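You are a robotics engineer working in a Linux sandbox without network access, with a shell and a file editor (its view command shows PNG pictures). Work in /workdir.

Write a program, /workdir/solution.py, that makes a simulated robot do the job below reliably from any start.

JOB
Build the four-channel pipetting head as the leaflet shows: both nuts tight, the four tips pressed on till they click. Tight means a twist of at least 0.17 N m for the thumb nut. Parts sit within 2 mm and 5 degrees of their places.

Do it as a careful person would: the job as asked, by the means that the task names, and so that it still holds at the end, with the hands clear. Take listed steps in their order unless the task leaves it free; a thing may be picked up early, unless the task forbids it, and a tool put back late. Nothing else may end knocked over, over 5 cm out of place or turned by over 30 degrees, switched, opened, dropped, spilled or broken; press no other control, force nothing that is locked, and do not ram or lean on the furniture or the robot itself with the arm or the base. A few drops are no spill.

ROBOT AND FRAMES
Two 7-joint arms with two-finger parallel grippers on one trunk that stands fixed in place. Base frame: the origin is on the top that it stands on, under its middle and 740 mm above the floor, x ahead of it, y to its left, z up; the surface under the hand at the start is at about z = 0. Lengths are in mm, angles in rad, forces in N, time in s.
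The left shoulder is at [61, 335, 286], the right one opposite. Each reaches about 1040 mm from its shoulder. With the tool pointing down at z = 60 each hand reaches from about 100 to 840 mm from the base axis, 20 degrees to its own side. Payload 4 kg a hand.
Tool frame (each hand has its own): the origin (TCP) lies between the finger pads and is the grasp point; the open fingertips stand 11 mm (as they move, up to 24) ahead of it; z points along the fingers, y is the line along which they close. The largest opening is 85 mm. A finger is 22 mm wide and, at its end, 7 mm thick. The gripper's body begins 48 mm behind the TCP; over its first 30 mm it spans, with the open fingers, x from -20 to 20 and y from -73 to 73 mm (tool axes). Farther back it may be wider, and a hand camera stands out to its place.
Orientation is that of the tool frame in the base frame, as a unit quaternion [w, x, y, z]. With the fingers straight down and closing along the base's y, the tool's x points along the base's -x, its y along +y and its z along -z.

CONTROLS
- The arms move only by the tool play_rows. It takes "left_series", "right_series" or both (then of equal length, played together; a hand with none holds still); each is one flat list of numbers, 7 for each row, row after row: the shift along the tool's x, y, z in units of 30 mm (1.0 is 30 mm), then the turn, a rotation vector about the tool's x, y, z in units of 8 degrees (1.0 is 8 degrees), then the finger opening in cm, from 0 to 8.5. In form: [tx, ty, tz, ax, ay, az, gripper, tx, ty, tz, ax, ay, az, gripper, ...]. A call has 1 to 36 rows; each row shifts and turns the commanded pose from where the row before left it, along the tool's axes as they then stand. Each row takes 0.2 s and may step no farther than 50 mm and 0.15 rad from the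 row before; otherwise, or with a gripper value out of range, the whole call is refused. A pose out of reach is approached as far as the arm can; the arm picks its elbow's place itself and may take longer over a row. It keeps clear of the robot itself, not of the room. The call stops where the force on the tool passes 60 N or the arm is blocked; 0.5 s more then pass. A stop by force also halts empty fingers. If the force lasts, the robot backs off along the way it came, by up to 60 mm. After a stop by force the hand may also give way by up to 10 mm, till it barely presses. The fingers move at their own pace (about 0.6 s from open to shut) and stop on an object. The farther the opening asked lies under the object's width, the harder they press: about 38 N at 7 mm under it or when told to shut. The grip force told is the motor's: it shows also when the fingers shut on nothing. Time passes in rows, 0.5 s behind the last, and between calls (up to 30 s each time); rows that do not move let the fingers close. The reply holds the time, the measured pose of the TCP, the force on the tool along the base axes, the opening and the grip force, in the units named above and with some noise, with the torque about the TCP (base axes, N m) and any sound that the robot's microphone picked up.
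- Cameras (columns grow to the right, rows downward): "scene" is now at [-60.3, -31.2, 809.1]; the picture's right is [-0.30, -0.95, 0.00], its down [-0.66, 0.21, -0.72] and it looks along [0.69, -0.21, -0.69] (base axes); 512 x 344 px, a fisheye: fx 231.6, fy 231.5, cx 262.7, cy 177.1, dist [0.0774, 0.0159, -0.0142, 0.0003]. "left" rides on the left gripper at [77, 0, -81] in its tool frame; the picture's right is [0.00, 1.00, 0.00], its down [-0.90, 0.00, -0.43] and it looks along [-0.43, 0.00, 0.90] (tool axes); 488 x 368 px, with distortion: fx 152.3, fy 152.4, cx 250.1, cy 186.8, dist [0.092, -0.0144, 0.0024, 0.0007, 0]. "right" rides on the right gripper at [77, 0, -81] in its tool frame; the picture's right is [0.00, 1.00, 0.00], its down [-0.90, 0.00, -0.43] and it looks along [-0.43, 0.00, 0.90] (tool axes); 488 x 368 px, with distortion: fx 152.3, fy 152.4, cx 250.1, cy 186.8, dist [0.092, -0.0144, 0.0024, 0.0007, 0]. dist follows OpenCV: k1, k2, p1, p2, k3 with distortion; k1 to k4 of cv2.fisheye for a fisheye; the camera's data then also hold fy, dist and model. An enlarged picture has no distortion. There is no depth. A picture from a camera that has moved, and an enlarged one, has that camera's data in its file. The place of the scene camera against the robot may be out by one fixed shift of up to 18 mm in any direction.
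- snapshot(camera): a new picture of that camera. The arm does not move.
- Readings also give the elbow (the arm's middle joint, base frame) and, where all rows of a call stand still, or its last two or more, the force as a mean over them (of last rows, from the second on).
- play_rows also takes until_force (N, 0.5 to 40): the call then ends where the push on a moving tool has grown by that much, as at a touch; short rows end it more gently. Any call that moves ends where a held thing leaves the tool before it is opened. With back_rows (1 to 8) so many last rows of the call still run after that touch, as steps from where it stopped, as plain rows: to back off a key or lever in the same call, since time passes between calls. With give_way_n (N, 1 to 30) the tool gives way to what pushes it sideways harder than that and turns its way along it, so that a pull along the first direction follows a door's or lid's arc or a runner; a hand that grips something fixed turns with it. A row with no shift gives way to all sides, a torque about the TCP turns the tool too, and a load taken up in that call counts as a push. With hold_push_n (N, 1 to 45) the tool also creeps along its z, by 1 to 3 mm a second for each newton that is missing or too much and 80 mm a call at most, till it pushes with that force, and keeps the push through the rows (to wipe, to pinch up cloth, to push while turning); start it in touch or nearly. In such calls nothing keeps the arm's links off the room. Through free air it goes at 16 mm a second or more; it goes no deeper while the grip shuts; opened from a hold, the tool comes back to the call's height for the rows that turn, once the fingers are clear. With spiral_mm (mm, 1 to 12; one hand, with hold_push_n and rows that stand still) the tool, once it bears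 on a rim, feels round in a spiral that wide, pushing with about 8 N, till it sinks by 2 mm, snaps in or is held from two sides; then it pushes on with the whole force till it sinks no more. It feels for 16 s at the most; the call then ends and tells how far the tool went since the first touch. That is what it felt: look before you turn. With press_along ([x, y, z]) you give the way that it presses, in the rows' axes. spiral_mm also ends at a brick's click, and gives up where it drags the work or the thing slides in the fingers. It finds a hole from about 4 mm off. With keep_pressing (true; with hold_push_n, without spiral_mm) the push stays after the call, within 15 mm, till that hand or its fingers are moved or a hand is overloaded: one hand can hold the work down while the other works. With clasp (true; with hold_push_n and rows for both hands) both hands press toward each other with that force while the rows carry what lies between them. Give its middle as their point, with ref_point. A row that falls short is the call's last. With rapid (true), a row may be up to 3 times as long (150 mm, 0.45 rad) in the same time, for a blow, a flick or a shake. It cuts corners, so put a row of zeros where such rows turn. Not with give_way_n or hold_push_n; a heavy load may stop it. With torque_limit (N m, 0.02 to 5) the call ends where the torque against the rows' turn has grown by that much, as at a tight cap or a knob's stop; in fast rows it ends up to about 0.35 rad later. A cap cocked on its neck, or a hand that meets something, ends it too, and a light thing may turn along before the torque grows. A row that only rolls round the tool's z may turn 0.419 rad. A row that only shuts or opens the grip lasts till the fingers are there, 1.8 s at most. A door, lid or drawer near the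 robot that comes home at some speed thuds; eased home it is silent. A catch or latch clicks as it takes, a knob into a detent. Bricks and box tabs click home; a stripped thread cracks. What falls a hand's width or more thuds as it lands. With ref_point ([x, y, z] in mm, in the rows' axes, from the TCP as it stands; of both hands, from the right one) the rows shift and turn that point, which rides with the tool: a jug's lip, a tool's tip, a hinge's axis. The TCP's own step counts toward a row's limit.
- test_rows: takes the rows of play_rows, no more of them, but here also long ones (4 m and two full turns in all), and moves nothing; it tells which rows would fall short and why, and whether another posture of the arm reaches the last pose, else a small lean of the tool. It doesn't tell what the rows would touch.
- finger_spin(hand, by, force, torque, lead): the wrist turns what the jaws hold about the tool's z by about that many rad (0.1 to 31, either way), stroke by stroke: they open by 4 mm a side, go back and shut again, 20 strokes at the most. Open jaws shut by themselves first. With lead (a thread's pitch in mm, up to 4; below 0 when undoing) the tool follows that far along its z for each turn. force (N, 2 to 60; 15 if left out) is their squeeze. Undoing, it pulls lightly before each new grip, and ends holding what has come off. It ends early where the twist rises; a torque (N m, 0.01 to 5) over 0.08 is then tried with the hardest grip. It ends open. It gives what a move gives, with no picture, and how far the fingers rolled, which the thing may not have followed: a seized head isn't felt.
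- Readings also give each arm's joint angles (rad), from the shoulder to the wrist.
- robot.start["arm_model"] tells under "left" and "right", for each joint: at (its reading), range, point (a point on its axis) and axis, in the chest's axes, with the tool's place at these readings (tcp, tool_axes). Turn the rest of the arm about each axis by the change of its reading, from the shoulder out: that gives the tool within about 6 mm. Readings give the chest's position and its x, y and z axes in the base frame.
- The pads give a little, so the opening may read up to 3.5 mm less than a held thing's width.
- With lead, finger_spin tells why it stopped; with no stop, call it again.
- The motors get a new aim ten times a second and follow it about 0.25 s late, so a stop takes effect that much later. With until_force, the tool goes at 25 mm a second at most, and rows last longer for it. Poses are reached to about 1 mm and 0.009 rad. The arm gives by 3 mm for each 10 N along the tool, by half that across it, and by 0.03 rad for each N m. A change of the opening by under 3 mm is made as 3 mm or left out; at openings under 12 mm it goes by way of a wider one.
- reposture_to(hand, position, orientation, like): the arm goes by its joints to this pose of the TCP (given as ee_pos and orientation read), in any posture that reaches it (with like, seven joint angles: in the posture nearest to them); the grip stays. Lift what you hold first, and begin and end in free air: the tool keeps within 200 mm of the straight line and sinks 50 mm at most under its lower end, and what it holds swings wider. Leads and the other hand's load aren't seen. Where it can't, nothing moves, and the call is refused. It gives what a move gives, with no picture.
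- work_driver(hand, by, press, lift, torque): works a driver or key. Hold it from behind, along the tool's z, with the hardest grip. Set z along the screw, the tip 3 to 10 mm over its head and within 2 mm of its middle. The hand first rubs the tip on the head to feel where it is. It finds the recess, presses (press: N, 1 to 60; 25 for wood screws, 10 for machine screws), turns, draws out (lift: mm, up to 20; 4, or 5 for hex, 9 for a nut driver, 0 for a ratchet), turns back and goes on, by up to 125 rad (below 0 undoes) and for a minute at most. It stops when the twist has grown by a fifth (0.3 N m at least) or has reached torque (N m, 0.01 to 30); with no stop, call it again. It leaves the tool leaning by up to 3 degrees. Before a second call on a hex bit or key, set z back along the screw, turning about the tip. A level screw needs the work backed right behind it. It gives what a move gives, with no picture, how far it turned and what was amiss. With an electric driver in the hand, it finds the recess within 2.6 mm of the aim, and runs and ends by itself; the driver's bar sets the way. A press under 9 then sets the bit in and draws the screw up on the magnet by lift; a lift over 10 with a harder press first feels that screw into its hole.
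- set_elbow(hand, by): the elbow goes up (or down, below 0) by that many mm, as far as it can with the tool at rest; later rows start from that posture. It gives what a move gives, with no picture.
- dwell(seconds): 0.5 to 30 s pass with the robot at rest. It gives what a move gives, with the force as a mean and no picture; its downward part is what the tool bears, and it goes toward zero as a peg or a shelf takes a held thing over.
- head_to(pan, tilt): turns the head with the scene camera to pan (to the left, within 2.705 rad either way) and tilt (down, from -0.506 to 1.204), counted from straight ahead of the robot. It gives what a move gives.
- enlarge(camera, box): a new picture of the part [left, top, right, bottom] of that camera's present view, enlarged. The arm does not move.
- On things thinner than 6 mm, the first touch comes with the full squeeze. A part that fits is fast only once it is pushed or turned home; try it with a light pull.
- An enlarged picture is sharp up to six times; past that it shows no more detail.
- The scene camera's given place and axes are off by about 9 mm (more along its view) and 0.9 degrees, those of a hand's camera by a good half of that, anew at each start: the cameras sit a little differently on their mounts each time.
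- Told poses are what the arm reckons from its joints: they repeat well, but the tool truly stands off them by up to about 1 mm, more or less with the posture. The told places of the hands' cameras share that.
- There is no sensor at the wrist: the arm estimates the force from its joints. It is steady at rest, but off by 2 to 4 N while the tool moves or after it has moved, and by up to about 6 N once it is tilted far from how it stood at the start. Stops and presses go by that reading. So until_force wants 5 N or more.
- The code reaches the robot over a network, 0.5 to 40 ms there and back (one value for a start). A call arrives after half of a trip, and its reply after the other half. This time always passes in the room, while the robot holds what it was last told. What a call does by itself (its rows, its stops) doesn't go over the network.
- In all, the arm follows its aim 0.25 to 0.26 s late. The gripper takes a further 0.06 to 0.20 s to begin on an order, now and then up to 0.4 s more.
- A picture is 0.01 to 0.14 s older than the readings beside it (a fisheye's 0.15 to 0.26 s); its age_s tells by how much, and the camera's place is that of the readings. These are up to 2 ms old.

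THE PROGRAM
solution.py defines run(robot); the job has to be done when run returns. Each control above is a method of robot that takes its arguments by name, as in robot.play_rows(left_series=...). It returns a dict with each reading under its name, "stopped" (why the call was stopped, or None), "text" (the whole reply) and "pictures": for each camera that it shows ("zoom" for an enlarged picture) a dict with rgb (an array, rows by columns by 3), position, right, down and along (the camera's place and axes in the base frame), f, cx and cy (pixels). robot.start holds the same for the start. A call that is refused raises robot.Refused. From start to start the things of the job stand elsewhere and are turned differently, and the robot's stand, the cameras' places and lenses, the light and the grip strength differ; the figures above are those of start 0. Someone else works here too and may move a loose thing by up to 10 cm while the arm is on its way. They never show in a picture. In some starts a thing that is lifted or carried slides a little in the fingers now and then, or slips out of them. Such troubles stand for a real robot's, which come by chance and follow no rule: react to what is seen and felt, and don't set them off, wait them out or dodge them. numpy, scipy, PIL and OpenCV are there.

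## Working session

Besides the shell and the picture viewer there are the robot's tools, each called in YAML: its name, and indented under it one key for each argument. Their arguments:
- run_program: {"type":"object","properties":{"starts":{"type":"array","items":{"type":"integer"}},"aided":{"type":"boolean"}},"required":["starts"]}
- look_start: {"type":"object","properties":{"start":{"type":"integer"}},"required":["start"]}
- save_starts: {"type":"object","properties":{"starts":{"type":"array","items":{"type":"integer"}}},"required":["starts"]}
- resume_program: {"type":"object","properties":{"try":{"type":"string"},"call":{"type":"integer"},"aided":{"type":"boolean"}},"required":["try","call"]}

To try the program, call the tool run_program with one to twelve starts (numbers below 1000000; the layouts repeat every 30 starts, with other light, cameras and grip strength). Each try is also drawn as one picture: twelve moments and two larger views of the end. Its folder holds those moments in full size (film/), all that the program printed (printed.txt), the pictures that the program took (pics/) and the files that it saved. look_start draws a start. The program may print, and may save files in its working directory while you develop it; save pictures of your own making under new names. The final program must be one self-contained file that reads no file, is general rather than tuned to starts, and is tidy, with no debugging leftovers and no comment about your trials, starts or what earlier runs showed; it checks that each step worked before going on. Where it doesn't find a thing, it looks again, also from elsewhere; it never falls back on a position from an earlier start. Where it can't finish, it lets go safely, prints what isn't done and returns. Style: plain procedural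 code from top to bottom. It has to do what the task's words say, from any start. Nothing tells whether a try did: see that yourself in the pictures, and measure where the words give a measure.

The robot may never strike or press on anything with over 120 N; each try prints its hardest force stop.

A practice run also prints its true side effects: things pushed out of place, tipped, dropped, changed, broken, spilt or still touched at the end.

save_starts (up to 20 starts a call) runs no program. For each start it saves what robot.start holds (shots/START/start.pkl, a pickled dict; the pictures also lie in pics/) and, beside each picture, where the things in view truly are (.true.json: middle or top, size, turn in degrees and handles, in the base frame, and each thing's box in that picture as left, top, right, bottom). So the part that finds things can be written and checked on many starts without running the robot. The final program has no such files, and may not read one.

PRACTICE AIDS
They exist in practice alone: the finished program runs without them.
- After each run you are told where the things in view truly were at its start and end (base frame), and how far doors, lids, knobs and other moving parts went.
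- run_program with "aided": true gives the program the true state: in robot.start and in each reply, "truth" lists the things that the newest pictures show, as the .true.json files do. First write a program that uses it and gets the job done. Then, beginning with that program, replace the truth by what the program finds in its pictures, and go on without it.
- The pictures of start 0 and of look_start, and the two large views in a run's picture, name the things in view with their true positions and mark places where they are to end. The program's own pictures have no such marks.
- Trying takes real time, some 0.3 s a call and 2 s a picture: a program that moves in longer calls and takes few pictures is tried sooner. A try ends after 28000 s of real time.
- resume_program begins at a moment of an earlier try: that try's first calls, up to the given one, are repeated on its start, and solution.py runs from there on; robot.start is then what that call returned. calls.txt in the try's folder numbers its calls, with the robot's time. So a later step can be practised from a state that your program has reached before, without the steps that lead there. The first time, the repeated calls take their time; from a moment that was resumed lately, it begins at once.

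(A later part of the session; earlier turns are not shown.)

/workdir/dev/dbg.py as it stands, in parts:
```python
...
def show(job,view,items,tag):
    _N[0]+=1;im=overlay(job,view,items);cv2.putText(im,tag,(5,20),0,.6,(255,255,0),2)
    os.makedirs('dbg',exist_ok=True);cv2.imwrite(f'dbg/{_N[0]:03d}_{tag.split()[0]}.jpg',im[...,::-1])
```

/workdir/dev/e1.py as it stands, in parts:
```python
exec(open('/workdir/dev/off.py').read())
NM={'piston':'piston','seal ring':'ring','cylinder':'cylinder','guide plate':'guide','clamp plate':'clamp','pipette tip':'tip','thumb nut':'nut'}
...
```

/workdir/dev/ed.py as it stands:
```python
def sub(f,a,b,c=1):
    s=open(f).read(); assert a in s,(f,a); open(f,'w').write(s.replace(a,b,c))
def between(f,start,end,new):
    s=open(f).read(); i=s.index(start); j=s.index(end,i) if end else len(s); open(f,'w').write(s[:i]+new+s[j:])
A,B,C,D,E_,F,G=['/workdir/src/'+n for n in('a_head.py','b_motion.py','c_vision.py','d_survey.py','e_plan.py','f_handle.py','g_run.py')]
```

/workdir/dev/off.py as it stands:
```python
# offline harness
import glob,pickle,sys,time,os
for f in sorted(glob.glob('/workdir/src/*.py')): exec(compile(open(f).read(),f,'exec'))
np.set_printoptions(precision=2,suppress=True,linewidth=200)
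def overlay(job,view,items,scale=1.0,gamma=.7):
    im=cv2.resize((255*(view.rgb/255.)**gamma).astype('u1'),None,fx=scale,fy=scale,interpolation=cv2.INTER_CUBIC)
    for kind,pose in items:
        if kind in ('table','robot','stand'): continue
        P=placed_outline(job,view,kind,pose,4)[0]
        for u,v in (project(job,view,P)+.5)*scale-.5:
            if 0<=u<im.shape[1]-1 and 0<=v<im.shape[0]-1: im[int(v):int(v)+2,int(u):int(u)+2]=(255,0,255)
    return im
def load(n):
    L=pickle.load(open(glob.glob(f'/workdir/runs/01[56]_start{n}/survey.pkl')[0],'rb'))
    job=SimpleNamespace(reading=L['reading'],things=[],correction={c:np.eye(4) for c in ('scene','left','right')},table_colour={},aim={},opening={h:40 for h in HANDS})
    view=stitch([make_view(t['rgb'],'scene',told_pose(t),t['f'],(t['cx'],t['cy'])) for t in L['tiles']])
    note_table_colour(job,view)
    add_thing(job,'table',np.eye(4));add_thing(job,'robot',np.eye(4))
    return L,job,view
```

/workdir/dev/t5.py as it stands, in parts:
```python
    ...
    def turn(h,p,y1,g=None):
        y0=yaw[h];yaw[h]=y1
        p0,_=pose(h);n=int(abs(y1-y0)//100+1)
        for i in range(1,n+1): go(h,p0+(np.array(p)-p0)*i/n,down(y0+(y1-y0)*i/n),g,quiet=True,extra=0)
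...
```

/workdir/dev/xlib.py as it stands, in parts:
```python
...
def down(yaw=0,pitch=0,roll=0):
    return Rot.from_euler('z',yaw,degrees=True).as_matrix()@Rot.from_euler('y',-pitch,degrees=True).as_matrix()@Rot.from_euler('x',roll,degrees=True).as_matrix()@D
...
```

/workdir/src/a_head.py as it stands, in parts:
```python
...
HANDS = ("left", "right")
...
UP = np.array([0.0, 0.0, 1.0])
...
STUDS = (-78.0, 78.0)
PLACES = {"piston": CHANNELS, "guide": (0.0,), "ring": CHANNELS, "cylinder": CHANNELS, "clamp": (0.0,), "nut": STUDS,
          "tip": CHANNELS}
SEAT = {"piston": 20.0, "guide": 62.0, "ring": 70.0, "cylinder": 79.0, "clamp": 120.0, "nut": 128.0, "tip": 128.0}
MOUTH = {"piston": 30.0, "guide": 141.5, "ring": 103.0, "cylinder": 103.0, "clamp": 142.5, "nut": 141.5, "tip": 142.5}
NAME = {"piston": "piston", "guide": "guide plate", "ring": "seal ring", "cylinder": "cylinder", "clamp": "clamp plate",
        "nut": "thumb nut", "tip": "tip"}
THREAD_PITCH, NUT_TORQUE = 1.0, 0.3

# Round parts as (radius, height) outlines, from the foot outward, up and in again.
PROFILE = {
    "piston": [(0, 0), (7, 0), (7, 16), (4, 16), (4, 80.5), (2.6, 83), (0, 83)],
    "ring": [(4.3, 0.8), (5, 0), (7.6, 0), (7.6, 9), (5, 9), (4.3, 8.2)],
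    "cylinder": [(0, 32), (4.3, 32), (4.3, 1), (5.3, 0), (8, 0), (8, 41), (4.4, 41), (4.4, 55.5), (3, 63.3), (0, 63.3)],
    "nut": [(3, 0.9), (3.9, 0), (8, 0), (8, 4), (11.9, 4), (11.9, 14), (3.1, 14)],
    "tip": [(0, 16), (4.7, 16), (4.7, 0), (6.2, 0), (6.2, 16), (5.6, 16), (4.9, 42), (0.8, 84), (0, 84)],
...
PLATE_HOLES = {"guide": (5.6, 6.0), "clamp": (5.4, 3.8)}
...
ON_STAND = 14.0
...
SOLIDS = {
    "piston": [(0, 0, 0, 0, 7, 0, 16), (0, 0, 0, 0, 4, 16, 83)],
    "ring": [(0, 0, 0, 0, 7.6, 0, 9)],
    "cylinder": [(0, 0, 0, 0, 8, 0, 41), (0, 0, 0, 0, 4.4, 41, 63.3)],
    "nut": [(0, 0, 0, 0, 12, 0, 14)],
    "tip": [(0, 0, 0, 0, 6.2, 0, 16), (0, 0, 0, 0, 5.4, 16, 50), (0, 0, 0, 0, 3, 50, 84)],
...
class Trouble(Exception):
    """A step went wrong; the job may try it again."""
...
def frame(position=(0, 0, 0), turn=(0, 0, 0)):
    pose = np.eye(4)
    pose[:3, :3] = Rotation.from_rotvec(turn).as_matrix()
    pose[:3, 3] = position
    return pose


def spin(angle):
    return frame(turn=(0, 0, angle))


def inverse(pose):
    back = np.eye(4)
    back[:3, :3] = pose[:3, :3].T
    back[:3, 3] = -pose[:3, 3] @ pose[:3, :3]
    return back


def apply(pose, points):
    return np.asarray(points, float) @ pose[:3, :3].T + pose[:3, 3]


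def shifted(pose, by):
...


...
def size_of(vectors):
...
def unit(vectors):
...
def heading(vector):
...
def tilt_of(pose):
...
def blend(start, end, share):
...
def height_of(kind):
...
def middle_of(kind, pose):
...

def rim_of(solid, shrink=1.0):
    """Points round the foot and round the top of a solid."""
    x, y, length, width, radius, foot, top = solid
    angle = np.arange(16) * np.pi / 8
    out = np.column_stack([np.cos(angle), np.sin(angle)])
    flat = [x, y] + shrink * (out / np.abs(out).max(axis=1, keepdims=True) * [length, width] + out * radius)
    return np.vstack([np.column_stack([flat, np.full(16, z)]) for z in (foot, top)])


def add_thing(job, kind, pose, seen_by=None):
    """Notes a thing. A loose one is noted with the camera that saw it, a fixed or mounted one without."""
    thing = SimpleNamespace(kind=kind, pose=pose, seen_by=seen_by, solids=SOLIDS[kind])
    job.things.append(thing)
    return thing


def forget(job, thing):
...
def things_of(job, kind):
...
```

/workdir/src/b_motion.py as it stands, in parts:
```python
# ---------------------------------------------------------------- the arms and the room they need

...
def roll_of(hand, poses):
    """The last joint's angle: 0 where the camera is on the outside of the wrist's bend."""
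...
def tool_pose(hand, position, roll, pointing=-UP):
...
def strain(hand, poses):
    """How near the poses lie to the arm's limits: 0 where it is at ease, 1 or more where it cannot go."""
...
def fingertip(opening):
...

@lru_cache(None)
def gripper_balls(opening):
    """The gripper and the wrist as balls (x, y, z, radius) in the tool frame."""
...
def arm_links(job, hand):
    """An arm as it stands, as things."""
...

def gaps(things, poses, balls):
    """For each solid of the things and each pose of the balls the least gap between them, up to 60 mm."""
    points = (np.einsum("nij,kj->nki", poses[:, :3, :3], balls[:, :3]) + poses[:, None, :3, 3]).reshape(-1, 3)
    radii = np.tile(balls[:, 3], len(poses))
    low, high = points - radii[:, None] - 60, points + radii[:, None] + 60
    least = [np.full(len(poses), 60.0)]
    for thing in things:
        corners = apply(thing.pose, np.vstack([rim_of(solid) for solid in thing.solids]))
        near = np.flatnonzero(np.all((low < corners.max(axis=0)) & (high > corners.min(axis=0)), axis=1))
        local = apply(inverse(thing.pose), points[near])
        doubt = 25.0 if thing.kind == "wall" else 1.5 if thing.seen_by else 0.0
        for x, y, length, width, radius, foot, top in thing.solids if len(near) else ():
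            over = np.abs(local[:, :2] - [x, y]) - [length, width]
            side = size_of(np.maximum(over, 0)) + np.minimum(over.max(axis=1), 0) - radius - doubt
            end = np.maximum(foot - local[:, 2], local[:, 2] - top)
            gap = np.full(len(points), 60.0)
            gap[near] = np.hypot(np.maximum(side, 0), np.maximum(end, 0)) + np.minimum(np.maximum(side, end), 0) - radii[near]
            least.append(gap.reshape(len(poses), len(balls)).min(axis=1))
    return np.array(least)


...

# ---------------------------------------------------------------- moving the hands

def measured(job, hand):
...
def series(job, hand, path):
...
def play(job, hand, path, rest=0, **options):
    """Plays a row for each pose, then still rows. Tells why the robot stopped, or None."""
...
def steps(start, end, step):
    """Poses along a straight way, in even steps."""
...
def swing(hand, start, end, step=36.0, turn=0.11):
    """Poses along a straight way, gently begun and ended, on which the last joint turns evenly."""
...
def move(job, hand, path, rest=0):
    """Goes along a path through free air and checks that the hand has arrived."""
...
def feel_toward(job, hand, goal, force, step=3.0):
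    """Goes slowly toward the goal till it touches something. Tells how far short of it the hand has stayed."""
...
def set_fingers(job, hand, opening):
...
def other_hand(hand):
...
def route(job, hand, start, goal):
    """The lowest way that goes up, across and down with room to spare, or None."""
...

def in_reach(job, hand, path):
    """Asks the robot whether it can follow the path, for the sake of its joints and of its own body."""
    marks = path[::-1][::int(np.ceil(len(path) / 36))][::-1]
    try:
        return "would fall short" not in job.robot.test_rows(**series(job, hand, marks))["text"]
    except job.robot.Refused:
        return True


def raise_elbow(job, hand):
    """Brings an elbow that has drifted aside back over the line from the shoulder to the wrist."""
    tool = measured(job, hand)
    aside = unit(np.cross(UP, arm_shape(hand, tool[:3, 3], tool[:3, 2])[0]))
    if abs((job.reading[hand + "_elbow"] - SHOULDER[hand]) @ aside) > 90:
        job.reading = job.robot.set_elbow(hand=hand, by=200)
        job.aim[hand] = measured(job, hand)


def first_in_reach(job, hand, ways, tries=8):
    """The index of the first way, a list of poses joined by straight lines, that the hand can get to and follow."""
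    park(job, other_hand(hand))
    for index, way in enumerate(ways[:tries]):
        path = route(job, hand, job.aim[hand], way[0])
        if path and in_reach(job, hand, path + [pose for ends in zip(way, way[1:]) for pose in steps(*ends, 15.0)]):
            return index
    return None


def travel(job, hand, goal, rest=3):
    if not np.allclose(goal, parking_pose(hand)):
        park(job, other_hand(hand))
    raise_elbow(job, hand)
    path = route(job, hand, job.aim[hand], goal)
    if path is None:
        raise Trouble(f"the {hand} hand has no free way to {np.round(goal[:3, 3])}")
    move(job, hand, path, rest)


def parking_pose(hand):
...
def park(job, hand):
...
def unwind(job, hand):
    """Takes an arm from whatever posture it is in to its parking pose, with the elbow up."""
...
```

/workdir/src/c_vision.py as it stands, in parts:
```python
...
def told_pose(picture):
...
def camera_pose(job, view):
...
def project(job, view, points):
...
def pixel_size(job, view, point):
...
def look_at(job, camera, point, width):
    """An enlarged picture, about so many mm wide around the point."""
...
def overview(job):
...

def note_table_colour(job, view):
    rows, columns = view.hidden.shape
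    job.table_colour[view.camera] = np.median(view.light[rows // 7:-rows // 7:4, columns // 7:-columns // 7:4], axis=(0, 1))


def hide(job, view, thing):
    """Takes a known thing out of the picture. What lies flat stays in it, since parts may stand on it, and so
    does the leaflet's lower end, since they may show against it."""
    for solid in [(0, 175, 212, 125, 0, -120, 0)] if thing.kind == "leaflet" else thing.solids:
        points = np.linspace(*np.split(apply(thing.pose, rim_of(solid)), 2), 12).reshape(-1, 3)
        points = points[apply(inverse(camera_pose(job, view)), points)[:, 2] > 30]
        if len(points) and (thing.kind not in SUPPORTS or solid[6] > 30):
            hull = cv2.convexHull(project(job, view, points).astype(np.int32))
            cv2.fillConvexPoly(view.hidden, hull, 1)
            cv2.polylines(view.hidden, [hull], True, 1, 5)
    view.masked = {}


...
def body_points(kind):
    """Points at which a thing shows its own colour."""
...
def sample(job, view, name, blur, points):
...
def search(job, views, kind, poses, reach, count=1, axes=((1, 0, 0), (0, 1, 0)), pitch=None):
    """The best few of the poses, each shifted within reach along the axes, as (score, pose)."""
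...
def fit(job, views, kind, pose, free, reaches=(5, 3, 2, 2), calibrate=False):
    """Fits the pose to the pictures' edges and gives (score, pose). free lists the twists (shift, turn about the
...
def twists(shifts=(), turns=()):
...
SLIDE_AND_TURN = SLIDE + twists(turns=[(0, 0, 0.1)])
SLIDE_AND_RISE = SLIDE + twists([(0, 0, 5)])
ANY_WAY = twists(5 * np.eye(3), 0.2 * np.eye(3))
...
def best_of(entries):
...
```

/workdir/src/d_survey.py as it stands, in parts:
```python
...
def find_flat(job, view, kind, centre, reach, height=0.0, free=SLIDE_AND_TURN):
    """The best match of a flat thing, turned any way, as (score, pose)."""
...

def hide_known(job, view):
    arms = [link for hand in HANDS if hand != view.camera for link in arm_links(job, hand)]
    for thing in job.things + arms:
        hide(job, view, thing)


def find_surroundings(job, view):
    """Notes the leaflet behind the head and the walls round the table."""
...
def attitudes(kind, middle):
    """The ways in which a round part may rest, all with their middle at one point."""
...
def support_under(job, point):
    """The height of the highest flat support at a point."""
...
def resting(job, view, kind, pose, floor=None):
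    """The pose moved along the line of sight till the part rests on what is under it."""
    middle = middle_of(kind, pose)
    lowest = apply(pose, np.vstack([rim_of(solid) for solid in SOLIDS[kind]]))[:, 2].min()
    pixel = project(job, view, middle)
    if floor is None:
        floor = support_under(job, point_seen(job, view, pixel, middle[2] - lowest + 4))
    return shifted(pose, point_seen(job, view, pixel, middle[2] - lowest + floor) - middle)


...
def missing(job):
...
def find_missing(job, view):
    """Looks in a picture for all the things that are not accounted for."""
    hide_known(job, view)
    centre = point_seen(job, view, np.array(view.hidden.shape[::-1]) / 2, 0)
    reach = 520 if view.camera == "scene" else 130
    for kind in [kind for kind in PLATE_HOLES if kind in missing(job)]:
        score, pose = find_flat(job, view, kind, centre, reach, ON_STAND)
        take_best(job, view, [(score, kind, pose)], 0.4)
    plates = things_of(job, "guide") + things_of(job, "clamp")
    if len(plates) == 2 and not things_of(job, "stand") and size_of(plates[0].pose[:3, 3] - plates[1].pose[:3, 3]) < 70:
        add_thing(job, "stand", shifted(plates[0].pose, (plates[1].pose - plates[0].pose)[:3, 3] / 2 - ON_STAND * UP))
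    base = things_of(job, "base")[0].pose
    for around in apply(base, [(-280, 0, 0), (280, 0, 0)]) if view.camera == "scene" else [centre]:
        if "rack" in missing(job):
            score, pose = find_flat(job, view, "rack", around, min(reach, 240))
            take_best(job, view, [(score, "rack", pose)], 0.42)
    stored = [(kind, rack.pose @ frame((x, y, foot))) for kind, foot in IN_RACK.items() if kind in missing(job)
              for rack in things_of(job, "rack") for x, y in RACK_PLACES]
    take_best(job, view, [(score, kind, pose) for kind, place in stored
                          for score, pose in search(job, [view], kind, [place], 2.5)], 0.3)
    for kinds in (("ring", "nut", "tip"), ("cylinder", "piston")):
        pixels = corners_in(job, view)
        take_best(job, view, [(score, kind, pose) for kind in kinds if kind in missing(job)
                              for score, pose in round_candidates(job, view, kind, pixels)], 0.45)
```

```bash
cd /workdir && cat > src/e_plan.py <<'E'
# ---------------------------------------------------------------- choosing grips and places
# A hold is a part's pose in the tool frame. A goal is (cost, pose of the part).

def hold_at(kind, lean, pad, height):
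    """The hold in which the part's axis, leaning between the pads, meets a point (x, z) of them at this height."""
    return frame((pad[0], 0, pad[1]), (0, lean, 0)) @ frame(turn=(np.pi, 0, 0)) @ frame(-height * UP)


def lean_of(hold):
    return np.arctan2(-hold[0, 2], -hold[2, 2])


@lru_cache(None)
def holds(kind):
    """The ways to hold a part, as (cost, hold), the plainest and firmest first."""
    width, low, high, heights = GRIP[kind]
    leans = sorted({sign * lean for sign in (-1, 1) for lean in (0, 0.25, 0.5, 0.8, 1.05, 1.3, 1.57, 2.1, 2.35)})
    found = []
    for lean, height, aside, depth in product(leans, heights, (0, -4, 4, -7, 7), (2, 3.2, 5, 8, 12)):
        hold = hold_at(kind, lean, (aside, fingertip(width) - depth), height)
        line = apply(hold, np.outer(np.linspace(low, high, 60), UP))
        contact = (high - low) * np.mean((np.abs(line[:, 0]) < 11) & (line[:, 2] > -13) & (line[:, 2] < fingertip(width)))
        if contact > 4.5:
            found.append((1.6 * abs(lean) + 0.08 * abs(aside) + 3 * max(0, 1 - contact / min(high - low, 22)), hold))
    return sorted(found, key=lambda entry: entry[0])


def hardship(hand, poses, opening, things, moves=((0, 0),)):
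    """The cost of each tool pose, together with the poses so many mm (back, up) from it; endless where one is barred."""
    costs = np.where(tilt_of(poses) > np.pi - 1.1, 0.0, np.inf)
    for back, up in moves:
        moved = shifted(poses, up * UP - back * poses[:, :3, 2])
        strains = strain(hand, moved)
        costs += np.where(strains < 0.97, 2 * strains ** 2 / len(moves), np.inf)
        left = np.isfinite(costs)
        if left.any():
            gap = gaps(things, moved[left], gripper_balls(opening))
            costs[left] += np.where(gap.min(axis=0) > 0.7, np.exp(-gap / 4).sum(axis=0) * (0.3 if back or up else 1), np.inf)
    return costs


def tool_poses(job, hand, kind, hold, goals, things):
    """The tool poses at which a part in this hold is at one of the goals, as (cost, pose), the easiest first."""
    grips = np.array([spin(angle) @ inverse(hold) for angle in np.arange(0, 6.28, np.pi / (16 if kind in PROFILE else 1))])
    poses = np.concatenate([pose @ grips for _, pose in goals])
    costs = np.repeat([cost for cost, _ in goals], len(grips)) + hardship(
        hand, poses, GRIP[kind][0] + SPARE, things, ((0, 0), (20, 0), (HOVER, 0), (0, 20), (0, 50), (HOVER, 50)))
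    poses, costs = poses[np.isfinite(costs)], costs[np.isfinite(costs)]
    if len(poses):
        sight = np.column_stack([np.linspace((9, 0, -2), (60, 0, -50 - HOVER), 9), np.full(9, 3)])
        costs += 0.6 * (gaps(things, poses, sight).min(axis=0) < 0)
        costs += 0.1 * size_of(poses[:, :3, 0] - job.aim[hand][:3, 0])
    return [(costs[index], poses[index]) for index in np.argsort(costs)]


def seat_of(base, kind, place):
    return base @ frame((place, 0, SEAT[kind]))


def free_spots(job, things):
    """A few places on the bare table that have room around them and are easy to reach."""
    base = things_of(job, "base")[0].pose
    spots = apply(base, [(x, y, 0) for x in range(-400, 401, 25) for y in range(-250, 251, 25)])
    room = room_at([thing for thing in things if thing.kind != "table"], spots + 12 * UP, 120)
    ease = np.min([strain(hand, np.array([frame(spot + 30 * UP, (0, np.pi, 0)) @ spin(np.pi) for spot in spots]))
                   for hand in HANDS], axis=0)
    costs, chosen = np.where(room > 40, ease - room / 70 + size_of(spots - base[:3, 3]) / 500, np.inf), []
    while len(chosen) < 4 and np.isfinite(costs.min()):
        chosen.append(spots[costs.argmin()])
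        costs[size_of(spots - chosen[-1]) < 120] = np.inf
    return chosen


def standing_goals(kind, spots):
    """Poses in which a part stands on the table, or for a squat one just over it."""
    return [(drop / 3, frame(spot + drop * UP, (0, 0, yaw))) for spot in spots
            for drop in ((0, 4, 8) if height_of(kind) < 20 else (0,)) for yaw in ((0,) if kind in PROFILE else (0, 1, 2))]


def lying_goals(kind, spots):
    return [(0, frame(spot + (SOLIDS[kind][0][4] + 1) * UP, (0, 0, yaw)) @ frame(turn=(0, np.pi / 2, 0))
             @ frame(-height_of(kind) / 2 * UP)) for spot in spots for yaw in np.arange(0, 6.28, np.pi / 3)]


def plans_for(job, thing, goals, most_lean):
    """Ways to take a thing up that let the hand put it at one of the goals, the cheapest first."""
    things, plans = [other for other in job.things if other is not thing], []
    for effort, hold in holds(thing.kind):
        if plans and effort + 1.2 > min(plan.cost for plan in plans):
            break
        for hand in HANDS if goals and abs(lean_of(hold)) < most_lean else ():
            grasps = tool_poses(job, hand, thing.kind, hold, [(0, thing.pose)], things)
            grasps = [(cost, pose) for cost, pose in grasps
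                      if not any(np.abs(pose - barred)[:3, :3].max() < 0.25 for barred in thing.barred[hand])]
            for put_cost, _ in tool_poses(job, hand, thing.kind, hold, goals, things)[:1] if grasps else ():
                cost = effort + grasps[0][0] + 0.5 * put_cost - 0.4 * (thing.seen_by == hand)
                plans.append(SimpleNamespace(cost=cost, hand=hand, grasp=grasps[0][1], goals=goals))
    return sorted(plans, key=lambda plan: plan.cost)


def best_plan(job, thing, seat):
    """Straight to its seat if that can be done; else to stand it on a free spot, or at least to lay it there."""
    plans = plans_for(job, thing, [(0, seat)], MOST_LEAN) if tilt_of(thing.pose) < 0.8 else []
    if not plans:
        spots = free_spots(job, [other for other in job.things if other is not thing])
        plans = plans_for(job, thing, standing_goals(thing.kind, spots), 1.1)
        if not plans and thing.kind in PROFILE:
            plans = plans_for(job, thing, lying_goals(thing.kind, spots), np.pi)
        for plan in plans:
            plan.cost += 4
    return plans[0] if plans else None


def go_to_easiest(job, choices, rest=3):
    """Takes a hand to the cheapest of the (cost, hand, pose) that it can get to, and tells which hand."""
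    for cost, hand, pose in sorted(choices, key=lambda choice: choice[0])[:8]:
        if np.isfinite(cost) and can_follow(job, hand, [pose]):
            travel(job, hand, pose, rest)
            return hand
    raise Trouble("no hand can get there")


def look_from_above(job, point, width, hands=HANDS):
    """A picture of a place from whichever hand has the easiest clear view of it."""
    ways = [-UP] + [(slant * np.cos(yaw), slant * np.sin(yaw), -1) for slant in (0.3, 0.7) for yaw in np.arange(8) * np.pi / 4]
    choices = []
    for hand in hands:
        eye = job.mount[hand][:3, 3]
        poses = np.array([tool_pose(hand, point, roll, way) @ frame(-eye - 300 * UP)
                          for way in ways for roll in (-1.4, -0.7, 0, 0.7, 1.4)])
        sight = np.column_stack([eye + np.outer(np.linspace(0, 200, 11), UP), np.linspace(5, 45, 11)])
        costs = hardship(hand, poses, job.opening[hand], job.things) + 2 * (np.pi - tilt_of(poses)) ** 2
        costs += 2 * (gaps(job.things, poses, sight).min(axis=0) < 0) + size_of(poses[:, :3, 3] - job.aim[hand][:3, 3]) / 700
        choices += [(cost, hand, pose) for cost, pose in zip(costs, poses)]
    return look_at(job, go_to_easiest(job, choices), point, width)


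E
cat > src/f_handle.py <<'E'
# ---------------------------------------------------------------- handling the parts

def span_of(kind):
    """The width of a picture that shows a part and a little around it."""
    return 250 if kind in PLATE_HOLES else 55 + height_of(kind)


def locate(job, views, thing):
    """The pose of a thing as two near pictures show it, as (score, pose)."""
    kind, near = thing.kind, views[-1]
    if kind in PLATE_HOLES:
        poses, reach = [thing.pose @ spin(yaw) for yaw in np.arange(-0.09, 0.1, 0.03)], 14
    else:
        poses, reach = [resting(job, near, kind, pose) for pose in attitudes(kind, middle_of(kind, thing.pose))], 12
    found = []
    for _, pose in search(job, [near], kind, [thing.pose], reach)[:1] + search(job, [near], kind, poses, reach, 4):
        pose = fit(job, [near], kind, pose, SLIDE_AND_TURN, (8, 4))[1]
        ray = unit(middle_of(kind, pose) - camera_pose(job, near)[:3, 3])
        pose = search(job, views[:1], kind, [pose], 14, axes=[ray])[0][1]
        found.append(fit(job, views, kind, pose, ANY_WAY, (8, 5, 3, 2, 2)))
    score, pose = best_of(found)
    if tilt_of(pose) < 0.2 or kind == "ring" and tilt_of(pose) > np.pi - 0.2:
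        level = frame(middle_of(kind, pose) - height_of(kind) / 2 * UP, (0, 0, heading(thing.pose[:2, 0])))
        level = level if kind in PROFILE else frame(level[:3, 3], (0, 0, heading(pose[:2, 0])))
        free = SLIDE_AND_RISE if kind in PROFILE else SLIDE_AND_RISE + twists(turns=[0.1 * UP])
        level_score, level = fit(job, views, kind, level, free)
        if level_score > score - 0.04:
            floor = support_under(job, level[:3, 3])
            return level_score, shifted(level, (floor - level[2, 3]) * UP * (abs(floor - level[2, 3]) < 2))
    return score, pose


def examine(job, thing, hand, hover):
    """Looks at a thing from aside and from the hovering pose and notes where it is. Tells whether it was there."""
    asides = np.array([hover @ frame((x, y, -70)) for x, y in ((-30, 50), (-30, -50), (0, 55), (0, -55), (-50, 0), (25, 0))])
    costs = hardship(hand, asides, job.opening[hand], job.things) + np.arange(6) // 2 * 0.3
    middle = middle_of(thing.kind, thing.pose)
    others = [other for other in job.things if other is not thing]
    costs += [room_at(others, np.linspace(middle, apply(pose, job.mount[hand][:3, 3]), 25)[2:]).min() < 6 for pose in asides]
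    go_to_easiest(job, [(cost, hand, pose) for cost, pose in zip(costs, asides)])
    views = [look_at(job, hand, middle, span_of(thing.kind) + 20)]
    travel(job, hand, hover)
    views.append(look_at(job, hand, middle, span_of(thing.kind)))
    score, pose = locate(job, views, thing)
    if score < 0.33:
        return False
    error = (middle_of(thing.kind, pose) - middle) * [1, 1, 0]
    if thing.seen_by == "scene" and size_of(error) < 9 and abs(tilt_of(pose) - tilt_of(thing.pose)) < 0.2:
        for other in others:
            if other.seen_by == "scene" and size_of(other.pose[:3, 3] - middle) < 130:
                other.pose = shifted(other.pose, error)
    thing.pose, thing.seen_by = pose, hand
    return True


def settled(kind, hold):
    """The hold once the pads have drawn the part into their middle plane."""
    height = np.clip(apply(inverse(hold), 12 * UP)[2], *GRIP[kind][1:3])
    return hold_at(kind, lean_of(hold), apply(hold, height * UP)[::2], height)


def is_gripping(job, hand, kind):
    return -4 < job.reading[hand + "_opening"] - GRIP[kind][0] < 2.5


def see_held(job, view, hold, reach, leans=(0,)):
    """The hold near the given one that a picture shows, as (score, hold)."""
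    kind, tool = job.held.kind, measured(job, job.held.hand)
    x, y, z = tool[:3, :3].T
    across = unit(np.cross(y, middle_of(kind, tool @ hold) - camera_pose(job, view)[:3, 3]))
    poses = [tool @ frame(14 * UP, (0, lean, 0)) @ frame(-14 * UP) @ hold for lean in leans]
    score, pose = best_of(fit(job, [view], kind, pose, twists([x, y, 3 * z], [0.1 * y]))
                          for _, pose in search(job, [view], kind, poses, reach, 3, axes=[across, y]))
    return score, inverse(tool) @ pose


def picture_of_held(job):
    held = job.held
    return look_at(job, held.hand, middle_of(held.kind, measured(job, held.hand) @ held.hold), span_of(held.kind))


def check_hold(job):
    """Checks that the part is still in the fingers, and follows it if it has slid. Tells whether it has."""
    held = job.held
    if not is_gripping(job, held.hand, held.kind):
        raise Trouble(f"the {NAME[held.kind]} has slipped out")
    view = picture_of_held(job)
    score, seen = see_held(job, view, held.seen, 1.0)
    if score < 0.8 * held.score:
        score, seen = best_of([(score + 0.03, seen), see_held(job, view, held.seen, 10, np.arange(-0.6, 0.61, 0.05))])
    marks = [(x, 0, z) for x in (-SOLIDS[held.kind][0][2], SOLIDS[held.kind][0][2]) for z in (0, height_of(held.kind))]
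    before, now = (project(job, view, apply(measured(job, held.hand) @ hold, marks)) for hold in (held.seen, seen))
    slid = size_of(now - before).max() * pixel_size(job, view, measured(job, held.hand)[:3, 3]) > 0.5
    if slid and score > 0.5 * held.score:
        held.hold, held.seen = settled(held.kind, seen @ inverse(held.seen) @ held.hold), seen
    return slid


def withdraw(job, hand, kind):
    """Opens the fingers and draws them back."""
    set_fingers(job, hand, GRIP[kind][0] + SPARE)
    job.held = None
    move(job, hand, swing(hand, job.aim[hand], job.aim[hand] @ frame(-HOVER * UP), 14.0), 3)


def grasp(job, thing, hand, pose):
    """Grips a thing at this pose of the tool and lifts it."""
    kind = thing.kind
    travel(job, hand, pose @ frame(-HOVER * UP), 0)
    arrived = feel_toward(job, hand, pose, 9, 4.0) < 3
    if arrived:
        set_fingers(job, hand, GRIP[kind][0] - 7)
    forget(job, thing)
    job.lost_at = thing.pose[:3, 3]
    if not arrived or not is_gripping(job, hand, kind):
        withdraw(job, hand, kind)
        raise Trouble(f"the fingers did not get round the {NAME[kind]}")
    job.held = SimpleNamespace(kind=kind, hand=hand, hold=settled(kind, inverse(measured(job, hand)) @ thing.pose))
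    job.held.score, job.held.seen = see_held(job, picture_of_held(job), job.held.hold, 2.5)
    move(job, hand, swing(hand, job.aim[hand], shifted(job.aim[hand], 25 * UP), 8.0))


def pick_up(job, kind, place):
    """Takes up the handiest loose part of a kind. Gives the goals that its grip was chosen for."""
    seat = seat_of(things_of(job, "base")[0].pose, kind, place)
    looked = None
    for _ in range(12):
        plans = []
        for thing in sorted((thing for thing in things_of(job, kind) if thing.seen_by), key=lambda thing: thing.seen_by == "scene"):
            plans += [(plan, thing) for plan in [best_plan(job, thing, seat)] if plan]
            if plans and plans[-1][0].cost < 3.5:
                break
        if not plans:
            raise Trouble(f"no {NAME[kind]} can be gripped")
        plan, thing = min(plans, key=lambda entry: entry[0].cost)
        hand, hover = plan.hand, plan.grasp @ frame(-HOVER * UP)
        job.opening[hand] = GRIP[kind][0] + SPARE
        if not can_follow(job, hand, [hover, plan.grasp]):
            thing.barred[hand].append(plan.grasp)
        elif looked is thing and thing.seen_by == hand and size_of(hover[:3, 3] - job.aim[hand][:3, 3]) < 40:
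            grasp(job, thing, hand, plan.grasp)
            return plan.goals
        elif examine(job, thing, hand, hover):
            looked = thing
        else:
            forget(job, thing)
            job.lost_at = thing.pose[:3, 3]
            raise Trouble(f"the {NAME[kind]} is not where it was")
    raise Trouble(f"no hand can get to the {NAME[kind]}")


def carry_over(job, goals, height):
    """Carries the held part to this height over the easiest of the goals, and gives the pose it is to have there."""
    held = job.held
    for _ in range(3):
        choices = tool_poses(job, held.hand, held.kind, held.hold, goals, job.things)[:24:3]
        pose = next((pose for _, pose in choices if can_follow(job, held.hand, [shifted(pose, height * UP), pose])), None)
        if pose is None:
            break
        goal = pose @ held.hold
        travel(job, held.hand, shifted(pose, height * UP))
        if not check_hold(job) or abs(lean_of(held.hold) - lean_of(inverse(pose) @ goal)) < 0.1:
            return goal
    raise Trouble(f"the {NAME[held.kind]} cannot be put there as it is held")


def set_down(job, goals):
    """Puts the held part down at one of the goals on the table."""
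    held = job.held
    goal = carry_over(job, goals, 25)
    move(job, held.hand, steps(job.aim[held.hand], shifted(goal, 12 * UP) @ inverse(held.hold), 6.0))
    feel_toward(job, held.hand, shifted(goal, -0.7 * UP) @ inverse(held.hold), 8, 2.0)
    pose = measured(job, held.hand) @ held.hold
    add_thing(job, held.kind, shifted(pose, -lowest_point(held.kind, pose) * UP), held.hand)
    withdraw(job, held.hand, held.kind)


def foot_height(job):
    return (measured(job, job.held.hand) @ job.held.hold)[2, 3]


def slide_in(job, goal):
    """Lowers the held part into its place; where it is stopped, it tries a little to each side in turn."""
    held = job.held
    hand, kind = held.hand, held.kind
    above = (MOUTH[kind] - SEAT[kind] + 4) * UP
    step = 1.1 if kind == "piston" else 1.6
    for radius, angle in [(0, 0), (0, 0)] + [(ring * step, turn * np.pi / 3 + ring / 2) for ring in (1, 2) for turn in range(6)]:
        pose = shifted(goal, radius * np.array([np.cos(angle), np.sin(angle), 0])) @ inverse(held.hold)
        move(job, hand, steps(job.aim[hand], shifted(pose, above), 5.0), 1)
        feel_toward(job, hand, shifted(pose, (FIRST_TOUCH.get(kind, 0) - 2.5) * UP), 9)
        if not is_gripping(job, hand, kind):
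            raise Trouble(f"the {NAME[kind]} has slipped out")
        if foot_height(job) < SEAT[kind] + FIRST_TOUCH.get(kind, 0) + 2.5:
            return
        move(job, hand, steps(job.aim[hand], shifted(job.aim[hand], (MOUTH[kind] + 6 - foot_height(job)) * UP), 5.0), 3)
        check_hold(job)
    raise Trouble(f"the {NAME[kind]} does not go in")


def press_till_click(job):
    hand = job.held.hand
    for force in (22, 32, 40):
        if "snap" not in job.reading["text"]:
            feel_toward(job, hand, shifted(job.aim[hand], -14 * UP), force, 1.5)
    if "snap" not in job.reading["text"] and not 0 < SEAT["tip"] + 1.2 - foot_height(job) < 3:
        raise Trouble("the tip does not click")


def is_seated(job, hand, kind, seat):
    """Whether the hand's camera shows a part at its seat."""
    view = look_at(job, hand, middle_of(kind, seat), span_of(kind))
    pose = search(job, [view], kind, [seat], 1.5)[0][1]
    return fit(job, [view], kind, pose, twists(0.5 * np.eye(3)))[0] > 0.2


def mount(job, place):
    """Puts the held part in its place, lets go of it and checks that it stays."""
    hand, kind = job.held.hand, job.held.kind
    seat = seat_of(job.base[hand], kind, place)
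    slide_in(job, carry_over(job, [(0, seat)], MOUTH[kind] - SEAT[kind] + 12))
    if kind == "tip":
        press_till_click(job)
    seat = shifted(seat, FIRST_TOUCH["nut"] * UP * (kind == "nut"))
    thing = add_thing(job, kind, seat)
    withdraw(job, hand, kind)
    if not is_seated(job, hand, kind, seat):
        travel(job, hand, shifted(job.aim[hand], 50 * UP) @ spin(-np.copysign(1.2, roll_of(hand, job.aim[hand]))))
        if not is_seated(job, hand, kind, seat):
            forget(job, thing)
            job.lost_at = seat[:3, 3]
            raise Trouble(f"the {NAME[kind]} is not in its place")


def tighten(job, nut):
    """Runs a nut down its stud, stroke by stroke, till the twist has risen, and checks that it has come down."""
    width = GRIP["nut"][0]
    place = STUDS[int(apply(inverse(things_of(job, "base")[0].pose), nut.pose[:3, 3])[0] > 0)]
    starts = {hand: tool_pose(hand, apply(job.base[hand], (place, 0, nut.pose[2, 3] + 28)), -1.6) for hand in HANDS}
    job.opening = dict.fromkeys(HANDS, width + SPARE)
    hand = go_to_easiest(job, [(float(strain(hand, pose)) + size_of(pose[:3, 3] - job.aim[hand][:3, 3]) / 900, hand,
                                shifted(pose, 30 * UP)) for hand, pose in starts.items()], 0)
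    start, turned = starts[hand], 0.0
    feel_toward(job, hand, start, 9)
    while turned < 60:
        job.reading = job.robot.finger_spin(hand=hand, by=3.2, force=15, torque=NUT_TORQUE, lead=THREAD_PITCH)
        job.aim[hand] = measured(job, hand)
        turned += 3.2
        if "rose to the torque" in job.reading["text"]:
            break
        start[2, 3] = max(job.aim[hand][2, 3], SEAT["nut"] + 28)
        move(job, hand, swing(hand, job.aim[hand], start, turn=0.3))
    tight = "rose to the torque" in job.reading["text"]
    withdraw(job, hand, "nut")
    nut.pose = seat_of(job.base[hand], "nut", place)
    if not tight or not is_seated(job, hand, "nut", nut.pose):
        raise Trouble("the thumb nut does not come tight")


E
cat > src/g_run.py <<'E'
# ---------------------------------------------------------------- the job

def begin(robot):
    job = SimpleNamespace(robot=robot, reading=robot.start, things=[], held=None, lost_at=None, base={}, table_colour={},
                          opening=dict.fromkeys(HANDS, 30.0), lens=dict(robot.start["pictures"]),
                          correction={camera: np.eye(4) for camera in (*HANDS, "scene")})
    job.aim = {hand: measured(job, hand) for hand in HANDS}
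    job.mount = {hand: inverse(job.aim[hand]) @ told_pose(job.lens[hand]) for hand in HANDS}
    add_thing(job, "table", np.eye(4))
    add_thing(job, "robot", np.eye(4))
    return job


def calibrate(job, hand):
    """Fits the place of a hand's camera, and that of the head's foot, to pictures taken from four sides."""
    base = things_of(job, "base")[0].pose
    views = []
    for roll, height in ((-2.0, 250), (-0.7, 210), (0.7, 250), (2.0, 210)):
        travel(job, hand, tool_pose(hand, (*base[:2, 3], height), roll))
        views.append(look_at(job, hand, base[:3, 3], 310))
    note_table_colour(job, views)
    poses = [frame((*base[:2, 3], 0), (0, 0, heading(base[:2, 0]) + yaw)) for yaw in (-0.04, -0.02, 0, 0.02, 0.04)]
    pose = search(job, views, "base", poses, 56)[0][1]
    score, job.base[hand] = fit(job, views, "base", pose, SLIDE_AND_TURN, (16, 12, 8, 5, 3, 2, 2), calibrate=True)
    if score < 0.45:
        raise Trouble(f"the {hand} camera does not show the head's foot")


def find_the_head(job):
    """Finds the head's foot and what stands round the table, and brings all three cameras to agree on it."""
    for hand in HANDS:
        unwind(job, hand)
    job.reading = job.robot.head_to(pan=0.0, tilt=1.1)
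    job.lens["scene"] = job.robot.snapshot(camera="scene")["pictures"]["scene"]
    view = overview(job)
    note_table_colour(job, [view])
    score, pose = find_flat(job, view, "base", (350, 0), 380, 0, SLIDE_AND_TURN + twists([15 * UP]))
    if score < 0.45:
        raise Trouble("the head's foot is not to be seen")
    job.correction["scene"] = inverse(view.told) @ shifted(view.told, -pose[2, 3] * UP)
    base = add_thing(job, "base", shifted(pose, -pose[2, 3] * UP) @ spin(np.pi * (pose[:3, 1] @ pose[:3, 3] < 0)))
    find_surroundings(job, view)
    for hand in HANDS:
        calibrate(job, hand)
    error = blend(*job.base.values(), 0.5) @ inverse(base.pose)
    job.correction["scene"] = inverse(view.told) @ error @ camera_pose(job, view)
    for thing in job.things[2:]:
        thing.pose = error @ thing.pose


def survey(job):
    """Brings the list of loose things up to date: by the scene camera, then with the hands till none is missing."""
    view = overview(job)
    hide_known(job, view, [thing for thing in job.things if not thing.seen_by])
    for thing in [thing for thing in job.things if thing.seen_by and thing.kind != "stand"]:
        shown = sample(job, view, "open", 1.0, apply(thing.pose, body_points(thing.kind))).mean() > 0.8
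        if shown and search(job, [view], thing.kind, [thing.pose], 8)[0][0] < 0.3:
            forget(job, thing)
    find_missing(job, view)
    base = things_of(job, "base")[0].pose
    points = list(apply(base, [(x, y, 0) for x in range(-440, 441, 220) for y in (-280, -90, 100, 290)]))
    around = 70 * np.array(list(product((-1, 0, 1), (-1, 0, 1), (0,))))
    centre = base[:3, 3] if job.lost_at is None else job.lost_at
    points.sort(key=lambda point: size_of(point - centre) + 400 * sample(job, view, "open", 3.0, point + around).mean())
    for point in [centre * [1, 1, 0], *points]:
        if missing(job):
            try:
                find_missing(job, look_from_above(job, point, 330))
            except Trouble as trouble:
                print(f"No look at {np.round(point[:2])}: {trouble}.")


def free_the_hands(job):
    """After trouble: puts down what a hand still holds, or notes where it was lost."""
    held = job.held
    if held:
        play(job, held.hand, [], 5)
        job.lost_at = measured(job, held.hand)[:3, 3]
        if is_gripping(job, held.hand, held.kind):
            set_down(job, standing_goals(held.kind, free_spots(job, job.things)))
        else:
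            job.held = None


def fit_part(job, kind, place):
    """Sees a part into its place, trying again after whatever goes wrong."""
    count = sum(not thing.seen_by for thing in things_of(job, kind))
    for _ in range(10):
        try:
            free_the_hands(job)
            if missing(job) and job.lost_at is not None or kind in missing(job):
                survey(job)
                job.lost_at = None
            goals = pick_up(job, kind, place)
            job.lost_at = None
            if goals[0][1][2, 3] < SEAT[kind] - 1:
                set_down(job, goals)
            else:
                mount(job, place)
                return
        except Trouble as trouble:
            print(f"Trying again: {trouble}.")
    raise Trouble(f"{NAME[kind]} {count + 1} could not be fitted")


def run(robot):
    job = begin(robot)
    steps_left = [(kind, place) for kind, places in PLACES.items() for place in places]
    try:
        find_the_head(job)
        survey(job)
        while steps_left:
            kind, place = steps_left[0]
            fit_part(job, kind, place)
            if kind == "nut":
                tighten(job, job.things[-1])
            steps_left.pop(0)
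        for hand in HANDS:
            park(job, hand)
        print("The pipetting head is built.")
    except (Trouble, robot.Refused) as trouble:
        print(f"Stopped: {trouble}. Not done:", ", ".join(NAME[kind] for kind, _ in steps_left) or "clearing the hands")
E
python3 - <<'E'
exec(open('dev/ed.py').read())
sub(A,'THREAD_PITCH, NUT_TORQUE = 1.0, 0.3\n','''FIRST_TOUCH = {"nut": 5.3, "tip": 3.7}
THREAD_PITCH, NUT_TORQUE = 1.0, 0.3

# Where the pads may press on a part: its width there, the lowest and highest height, and heights to aim at.
GRIP = {"piston": (8.0, 22, 80, (66,)), "ring": (15.4, 0, 9, (4.5,)), "cylinder": (16.0, 0, 41, (30, 20)),
        "nut": (24.0, 4, 14, (9,)), "tip": (11.2, 16, 48, (34,)), "guide": (30.0, 0, 8, (4,)), "clamp": (30.0, 0, 8, (4,))}
SPARE, HOVER, MOST_LEAN = 10.0, 45.0, 0.55
''')
sub(A,'def rim_of(','@lru_cache(None)\ndef rim_of(')
sub(A,'def add_thing(','''def lowest_point(kind, pose):
    return apply(pose, np.vstack([rim_of(solid) for solid in SOLIDS[kind]]))[:, 2].min()


def add_thing(''')
sub(A,'seen_by=seen_by, solids=SOLIDS[kind])','seen_by=seen_by, solids=SOLIDS[kind], barred={hand: [] for hand in HANDS})')
sub(D,'    lowest = apply(pose, np.vstack([rim_of(solid) for solid in SOLIDS[kind]]))[:, 2].min()\n','    lowest = lowest_point(kind, pose)\n')
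sub(D,'''def hide_known(job, view):
    arms = [link for hand in HANDS if hand != view.camera for link in arm_links(job, hand)]
    for thing in job.things + arms:''','''def hide_known(job, view, things):
    for thing in things + [link for hand in HANDS if hand != view.camera for link in arm_links(job, hand)]:''')
sub(D,'hide_known(job, view)\n','hide_known(job, view, job.things)\n',2)
sub(D,'- ON_STAND * UP))','- ON_STAND * UP), view.camera)')
between(B,'def gaps(','# ------------------------------------------------------------'+'---- moving','''def gaps(things, poses, balls, most=30.0):
    """For each solid of the things near by and each pose of the balls, the least gap between them."""
    points = (np.einsum("nij,kj->nki", poses[:, :3, :3], balls[:, :3]) + poses[:, None, :3, 3]).reshape(-1, 3)
    radii = np.tile(balls[:, 3], len(poses))
    low, high = points.T - radii - most, points.T + radii + most
    least = [np.full(len(poses), most)]
    for thing in things:
        doubt = 25.0 if thing.kind == "wall" else 1.5 if thing.seen_by else 0.0
        corners = apply(thing.pose, np.vstack([rim_of(solid) for solid in thing.solids]))
        within = (low < corners.max(axis=0)[:, None] + doubt) & (high > corners.min(axis=0)[:, None] - doubt)
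        near = np.flatnonzero(within[0] & within[1] & within[2])
        local = apply(inverse(thing.pose), points[near])
        for x, y, length, width, radius, foot, top in thing.solids if len(near) else ():
            over = np.abs(local[:, :2] - [x, y]) - [length, width]
            side = size_of(np.maximum(over, 0)) + np.minimum(over.max(axis=1), 0) - radius - doubt
            end = np.maximum(foot - local[:, 2], local[:, 2] - top)
            gap = np.full(len(points), most)
            gap[near] = np.hypot(np.maximum(side, 0), np.maximum(end, 0)) + np.minimum(np.maximum(side, end), 0) - radii[near]
            least.append(gap.reshape(len(poses), len(balls)).min(axis=1))
    return np.array(least)


def room_at(things, points, most=30.0):
    """How far each point lies from the nearest of the things."""
    return gaps(things, shifted(np.tile(np.eye(4), (len(points), 1, 1)), points), np.zeros((1, 4)), most).min(axis=0)


''')
between(B,'def in_reach(','def raise_elbow','''def can_follow(job, hand, way):
    """Whether the hand can get to the first pose and straight on to the others; the robot is asked for the sake
    of its joints and of its own body."""
    park(job, other_hand(hand))
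    path = route(job, hand, job.aim[hand], way[0])
    if path is None:
        return False
    path += [pose for ends in zip(way, way[1:]) for pose in steps(*ends, 15.0)]
    marks = path[::-1][::int(np.ceil(len(path) / 36))][::-1]
    try:
        return "would fall short" not in job.robot.test_rows(**series(job, hand, marks))["text"]
    except job.robot.Refused:
        return True


''')
between(B,'def first_in_reach','def travel','')
between(C,'def note_table_colour','def hide(','''def note_table_colour(job, views):
    """The table fills most of these pictures, and is lighter than most of what else they show."""
    colours = np.vstack([view.light[::4, ::4].reshape(-1, 3) for view in views])
    ranked = colours[np.argsort(colours.sum(axis=1))]
    job.table_colour[views[0].camera] = np.median(ranked[int(0.45 * len(ranked)):int(0.85 * len(ranked))], axis=0)


''')
sub('dev/off.py','note_table_colour(job,view)','note_table_colour(job,[view])')
sub('dev/off.py',"opening={h:40 for h in HANDS})","opening={h:40 for h in HANDS},held=None)")
E
cat > dev/e2.py <<'E'
# offline planner check on surveyed worlds
exec(open('/workdir/dev/off.py').read())
for n in sys.argv[1:]:
    things,reading=pickle.load(open(f'/workdir/pics/world_{n}.pkl','rb'))
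    for t in things: t.barred={h:[] for h in HANDS}; t.solids=SOLIDS[t.kind]
    job=SimpleNamespace(things=things,reading=reading,held=None,aim={h:parking_pose(h) for h in HANDS},opening={h:30. for h in HANDS})
    base=things_of(job,'base')[0].pose; out=[];T=time.time()
    for kind,places in PLACES.items():
        for place in places:
            t0=time.time();seat=seat_of(base,kind,place);plans=[]
            for thing in [t for t in things_of(job,kind) if t.seen_by]:
                p=best_plan(job,thing,seat)
                if p: plans.append((p,thing))
                if p and p.cost<3.5: break
            if plans:
                p,t=min(plans,key=lambda e:e[0].cost); h=inverse(p.grasp)@t.pose
                s=f'{kind[:3]}:{p.hand[0]}{p.cost:.1f}'
                if abs(lean_of(h))>.01 or p.cost>3.5: s+=f'[lean{lean_of(h):.2f} tilt{np.pi-tilt_of(p.grasp):.2f} at{t.pose[:3,3].round()}]'
                if time.time()-t0>4: s+=f'({time.time()-t0:.0f}s)'
                forget(job,t)
            else: s=f'{kind}:NONE{[t.pose[:3,3].round() for t in things_of(job,kind) if t.seen_by]}({time.time()-t0:.0f}s)'
            out.append(s);add_thing(job,kind,seat)
    print(n,'%.0fs'%(time.time()-T),*out,flush=True)
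E
(python3 dev/e1.py 0 1 2 3 4 5 6 7 8 9 > /tmp/a.txt & python3 dev/e1.py 40 41 42 43 44 45 46 48 49 > /tmp/b.txt; wait) ; cat /tmp/a.txt /tmp/b.txt | grep -v BAD| sed 's/walls.*MISS/MISS/;s/rack \[.*cyl/cyl/'; timeout 200 python3 dev/e2.py 0 1
```

```text
0 base 0.87 MISSING [] cylinder [0.73, 0.7, 0.63, 0.6]/0.41
1 base 0.87 MISSING [] cylinder [0.75, 0.74, 0.66, 0.61]/0.47
2 base 0.87 MISSING ['rack', 'ring', 'cylinder', 'tip'] cylinder [0.75, 0.72]/0.56
3 base 0.82 MISSING [] cylinder [0.82, 0.69, 0.6, 0.56]/0.48
4 base 0.87 MISSING [] cylinder [0.78, 0.71, 0.67, 0.63]/0.44
5 base 0.83 MISSING [] cylinder [0.63, 0.59, 0.54, 0.52]/0.43
6 base 0.87 MISSING ['cylinder'] cylinder [0.72, 0.66]/0.46
7 base 0.86 MISSING ['rack', 'cylinder', 'tip'] cylinder [0.71, 0.7, 0.62]/0.42
8 base 0.86 MISSING [] cylinder [0.77, 0.71, 0.66, 0.61]/0.44
9 base 0.79 MISSING [] cylinder [0.71, 0.68, 0.6, 0.59]/0.4
40 base 0.84 MISSING [] cylinder [0.66, 0.63, 0.6, 0.56]/0.41
41 base 0.85 MISSING [] cylinder [0.76, 0.7, 0.69, 0.67]/0.44
42 base 0.83 MISSING [] cylinder [0.69, 0.66, 0.63, 0.59]/0.44
43 base 0.84 MISSING ['ring'] cylinder [0.73, 0.65, 0.64, 0.57]/0.44
44 base 0.86 MISSING [] cylinder [0.74, 0.72, 0.7, 0.6]/0.44
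45 base 0.84 MISSING [] cylinder [0.65, 0.6, 0.6, 0.58]/0.48
46 base 0.87 MISSING ['cylinder'] cylinder [0.77, 0.66, 0.62]/0.44
48 base 0.85 MISSING [] cylinder [0.74, 0.72, 0.67, 0.61]/0.42
49 base 0.80 MISSING [] cylinder [0.75, 0.64, 0.58, 0.53]/0.4
0 3s pis:r0.2 pis:r0.2 pis:r0.3 pis:r0.2 gui:l0.8 rin:l1.8 rin:r1.8 rin:r1.8 rin:r3.5[lean-0.00 tilt0.50 at[296.  45.   4.]] cyl:l0.3 cyl:l0.3 cyl:r0.8[lean0.25 tilt0.25 at[ 262. -421.   -0.]] cyl:r0.3 cla:l0.8 nut:l0.8 nut:r0.8 tip:r0.7 tip:r0.9 tip:l0.5 tip:r0.8
1 6s pis:r0.6[lean-0.25 tilt0.25 at[275. 330.   4.]] pis:r0.2 pis:r0.7 pis:r0.2 gui:l1.2 rin:l3.3[lean0.25 tilt0.25 at[633. 213.   0.]] rin:r1.9 rin:l1.8 rin:r9.0[lean1.57 tilt0.20 at[387. 107.   8.]] cyl:r0.2 cyl:r1.4 cyl:r0.3 cyl:r0.5 cla:l0.9 nut:l0.8 nut:r0.8 tip:l0.3 tip:l0.4 tip:l0.4 tip:l0.4
```

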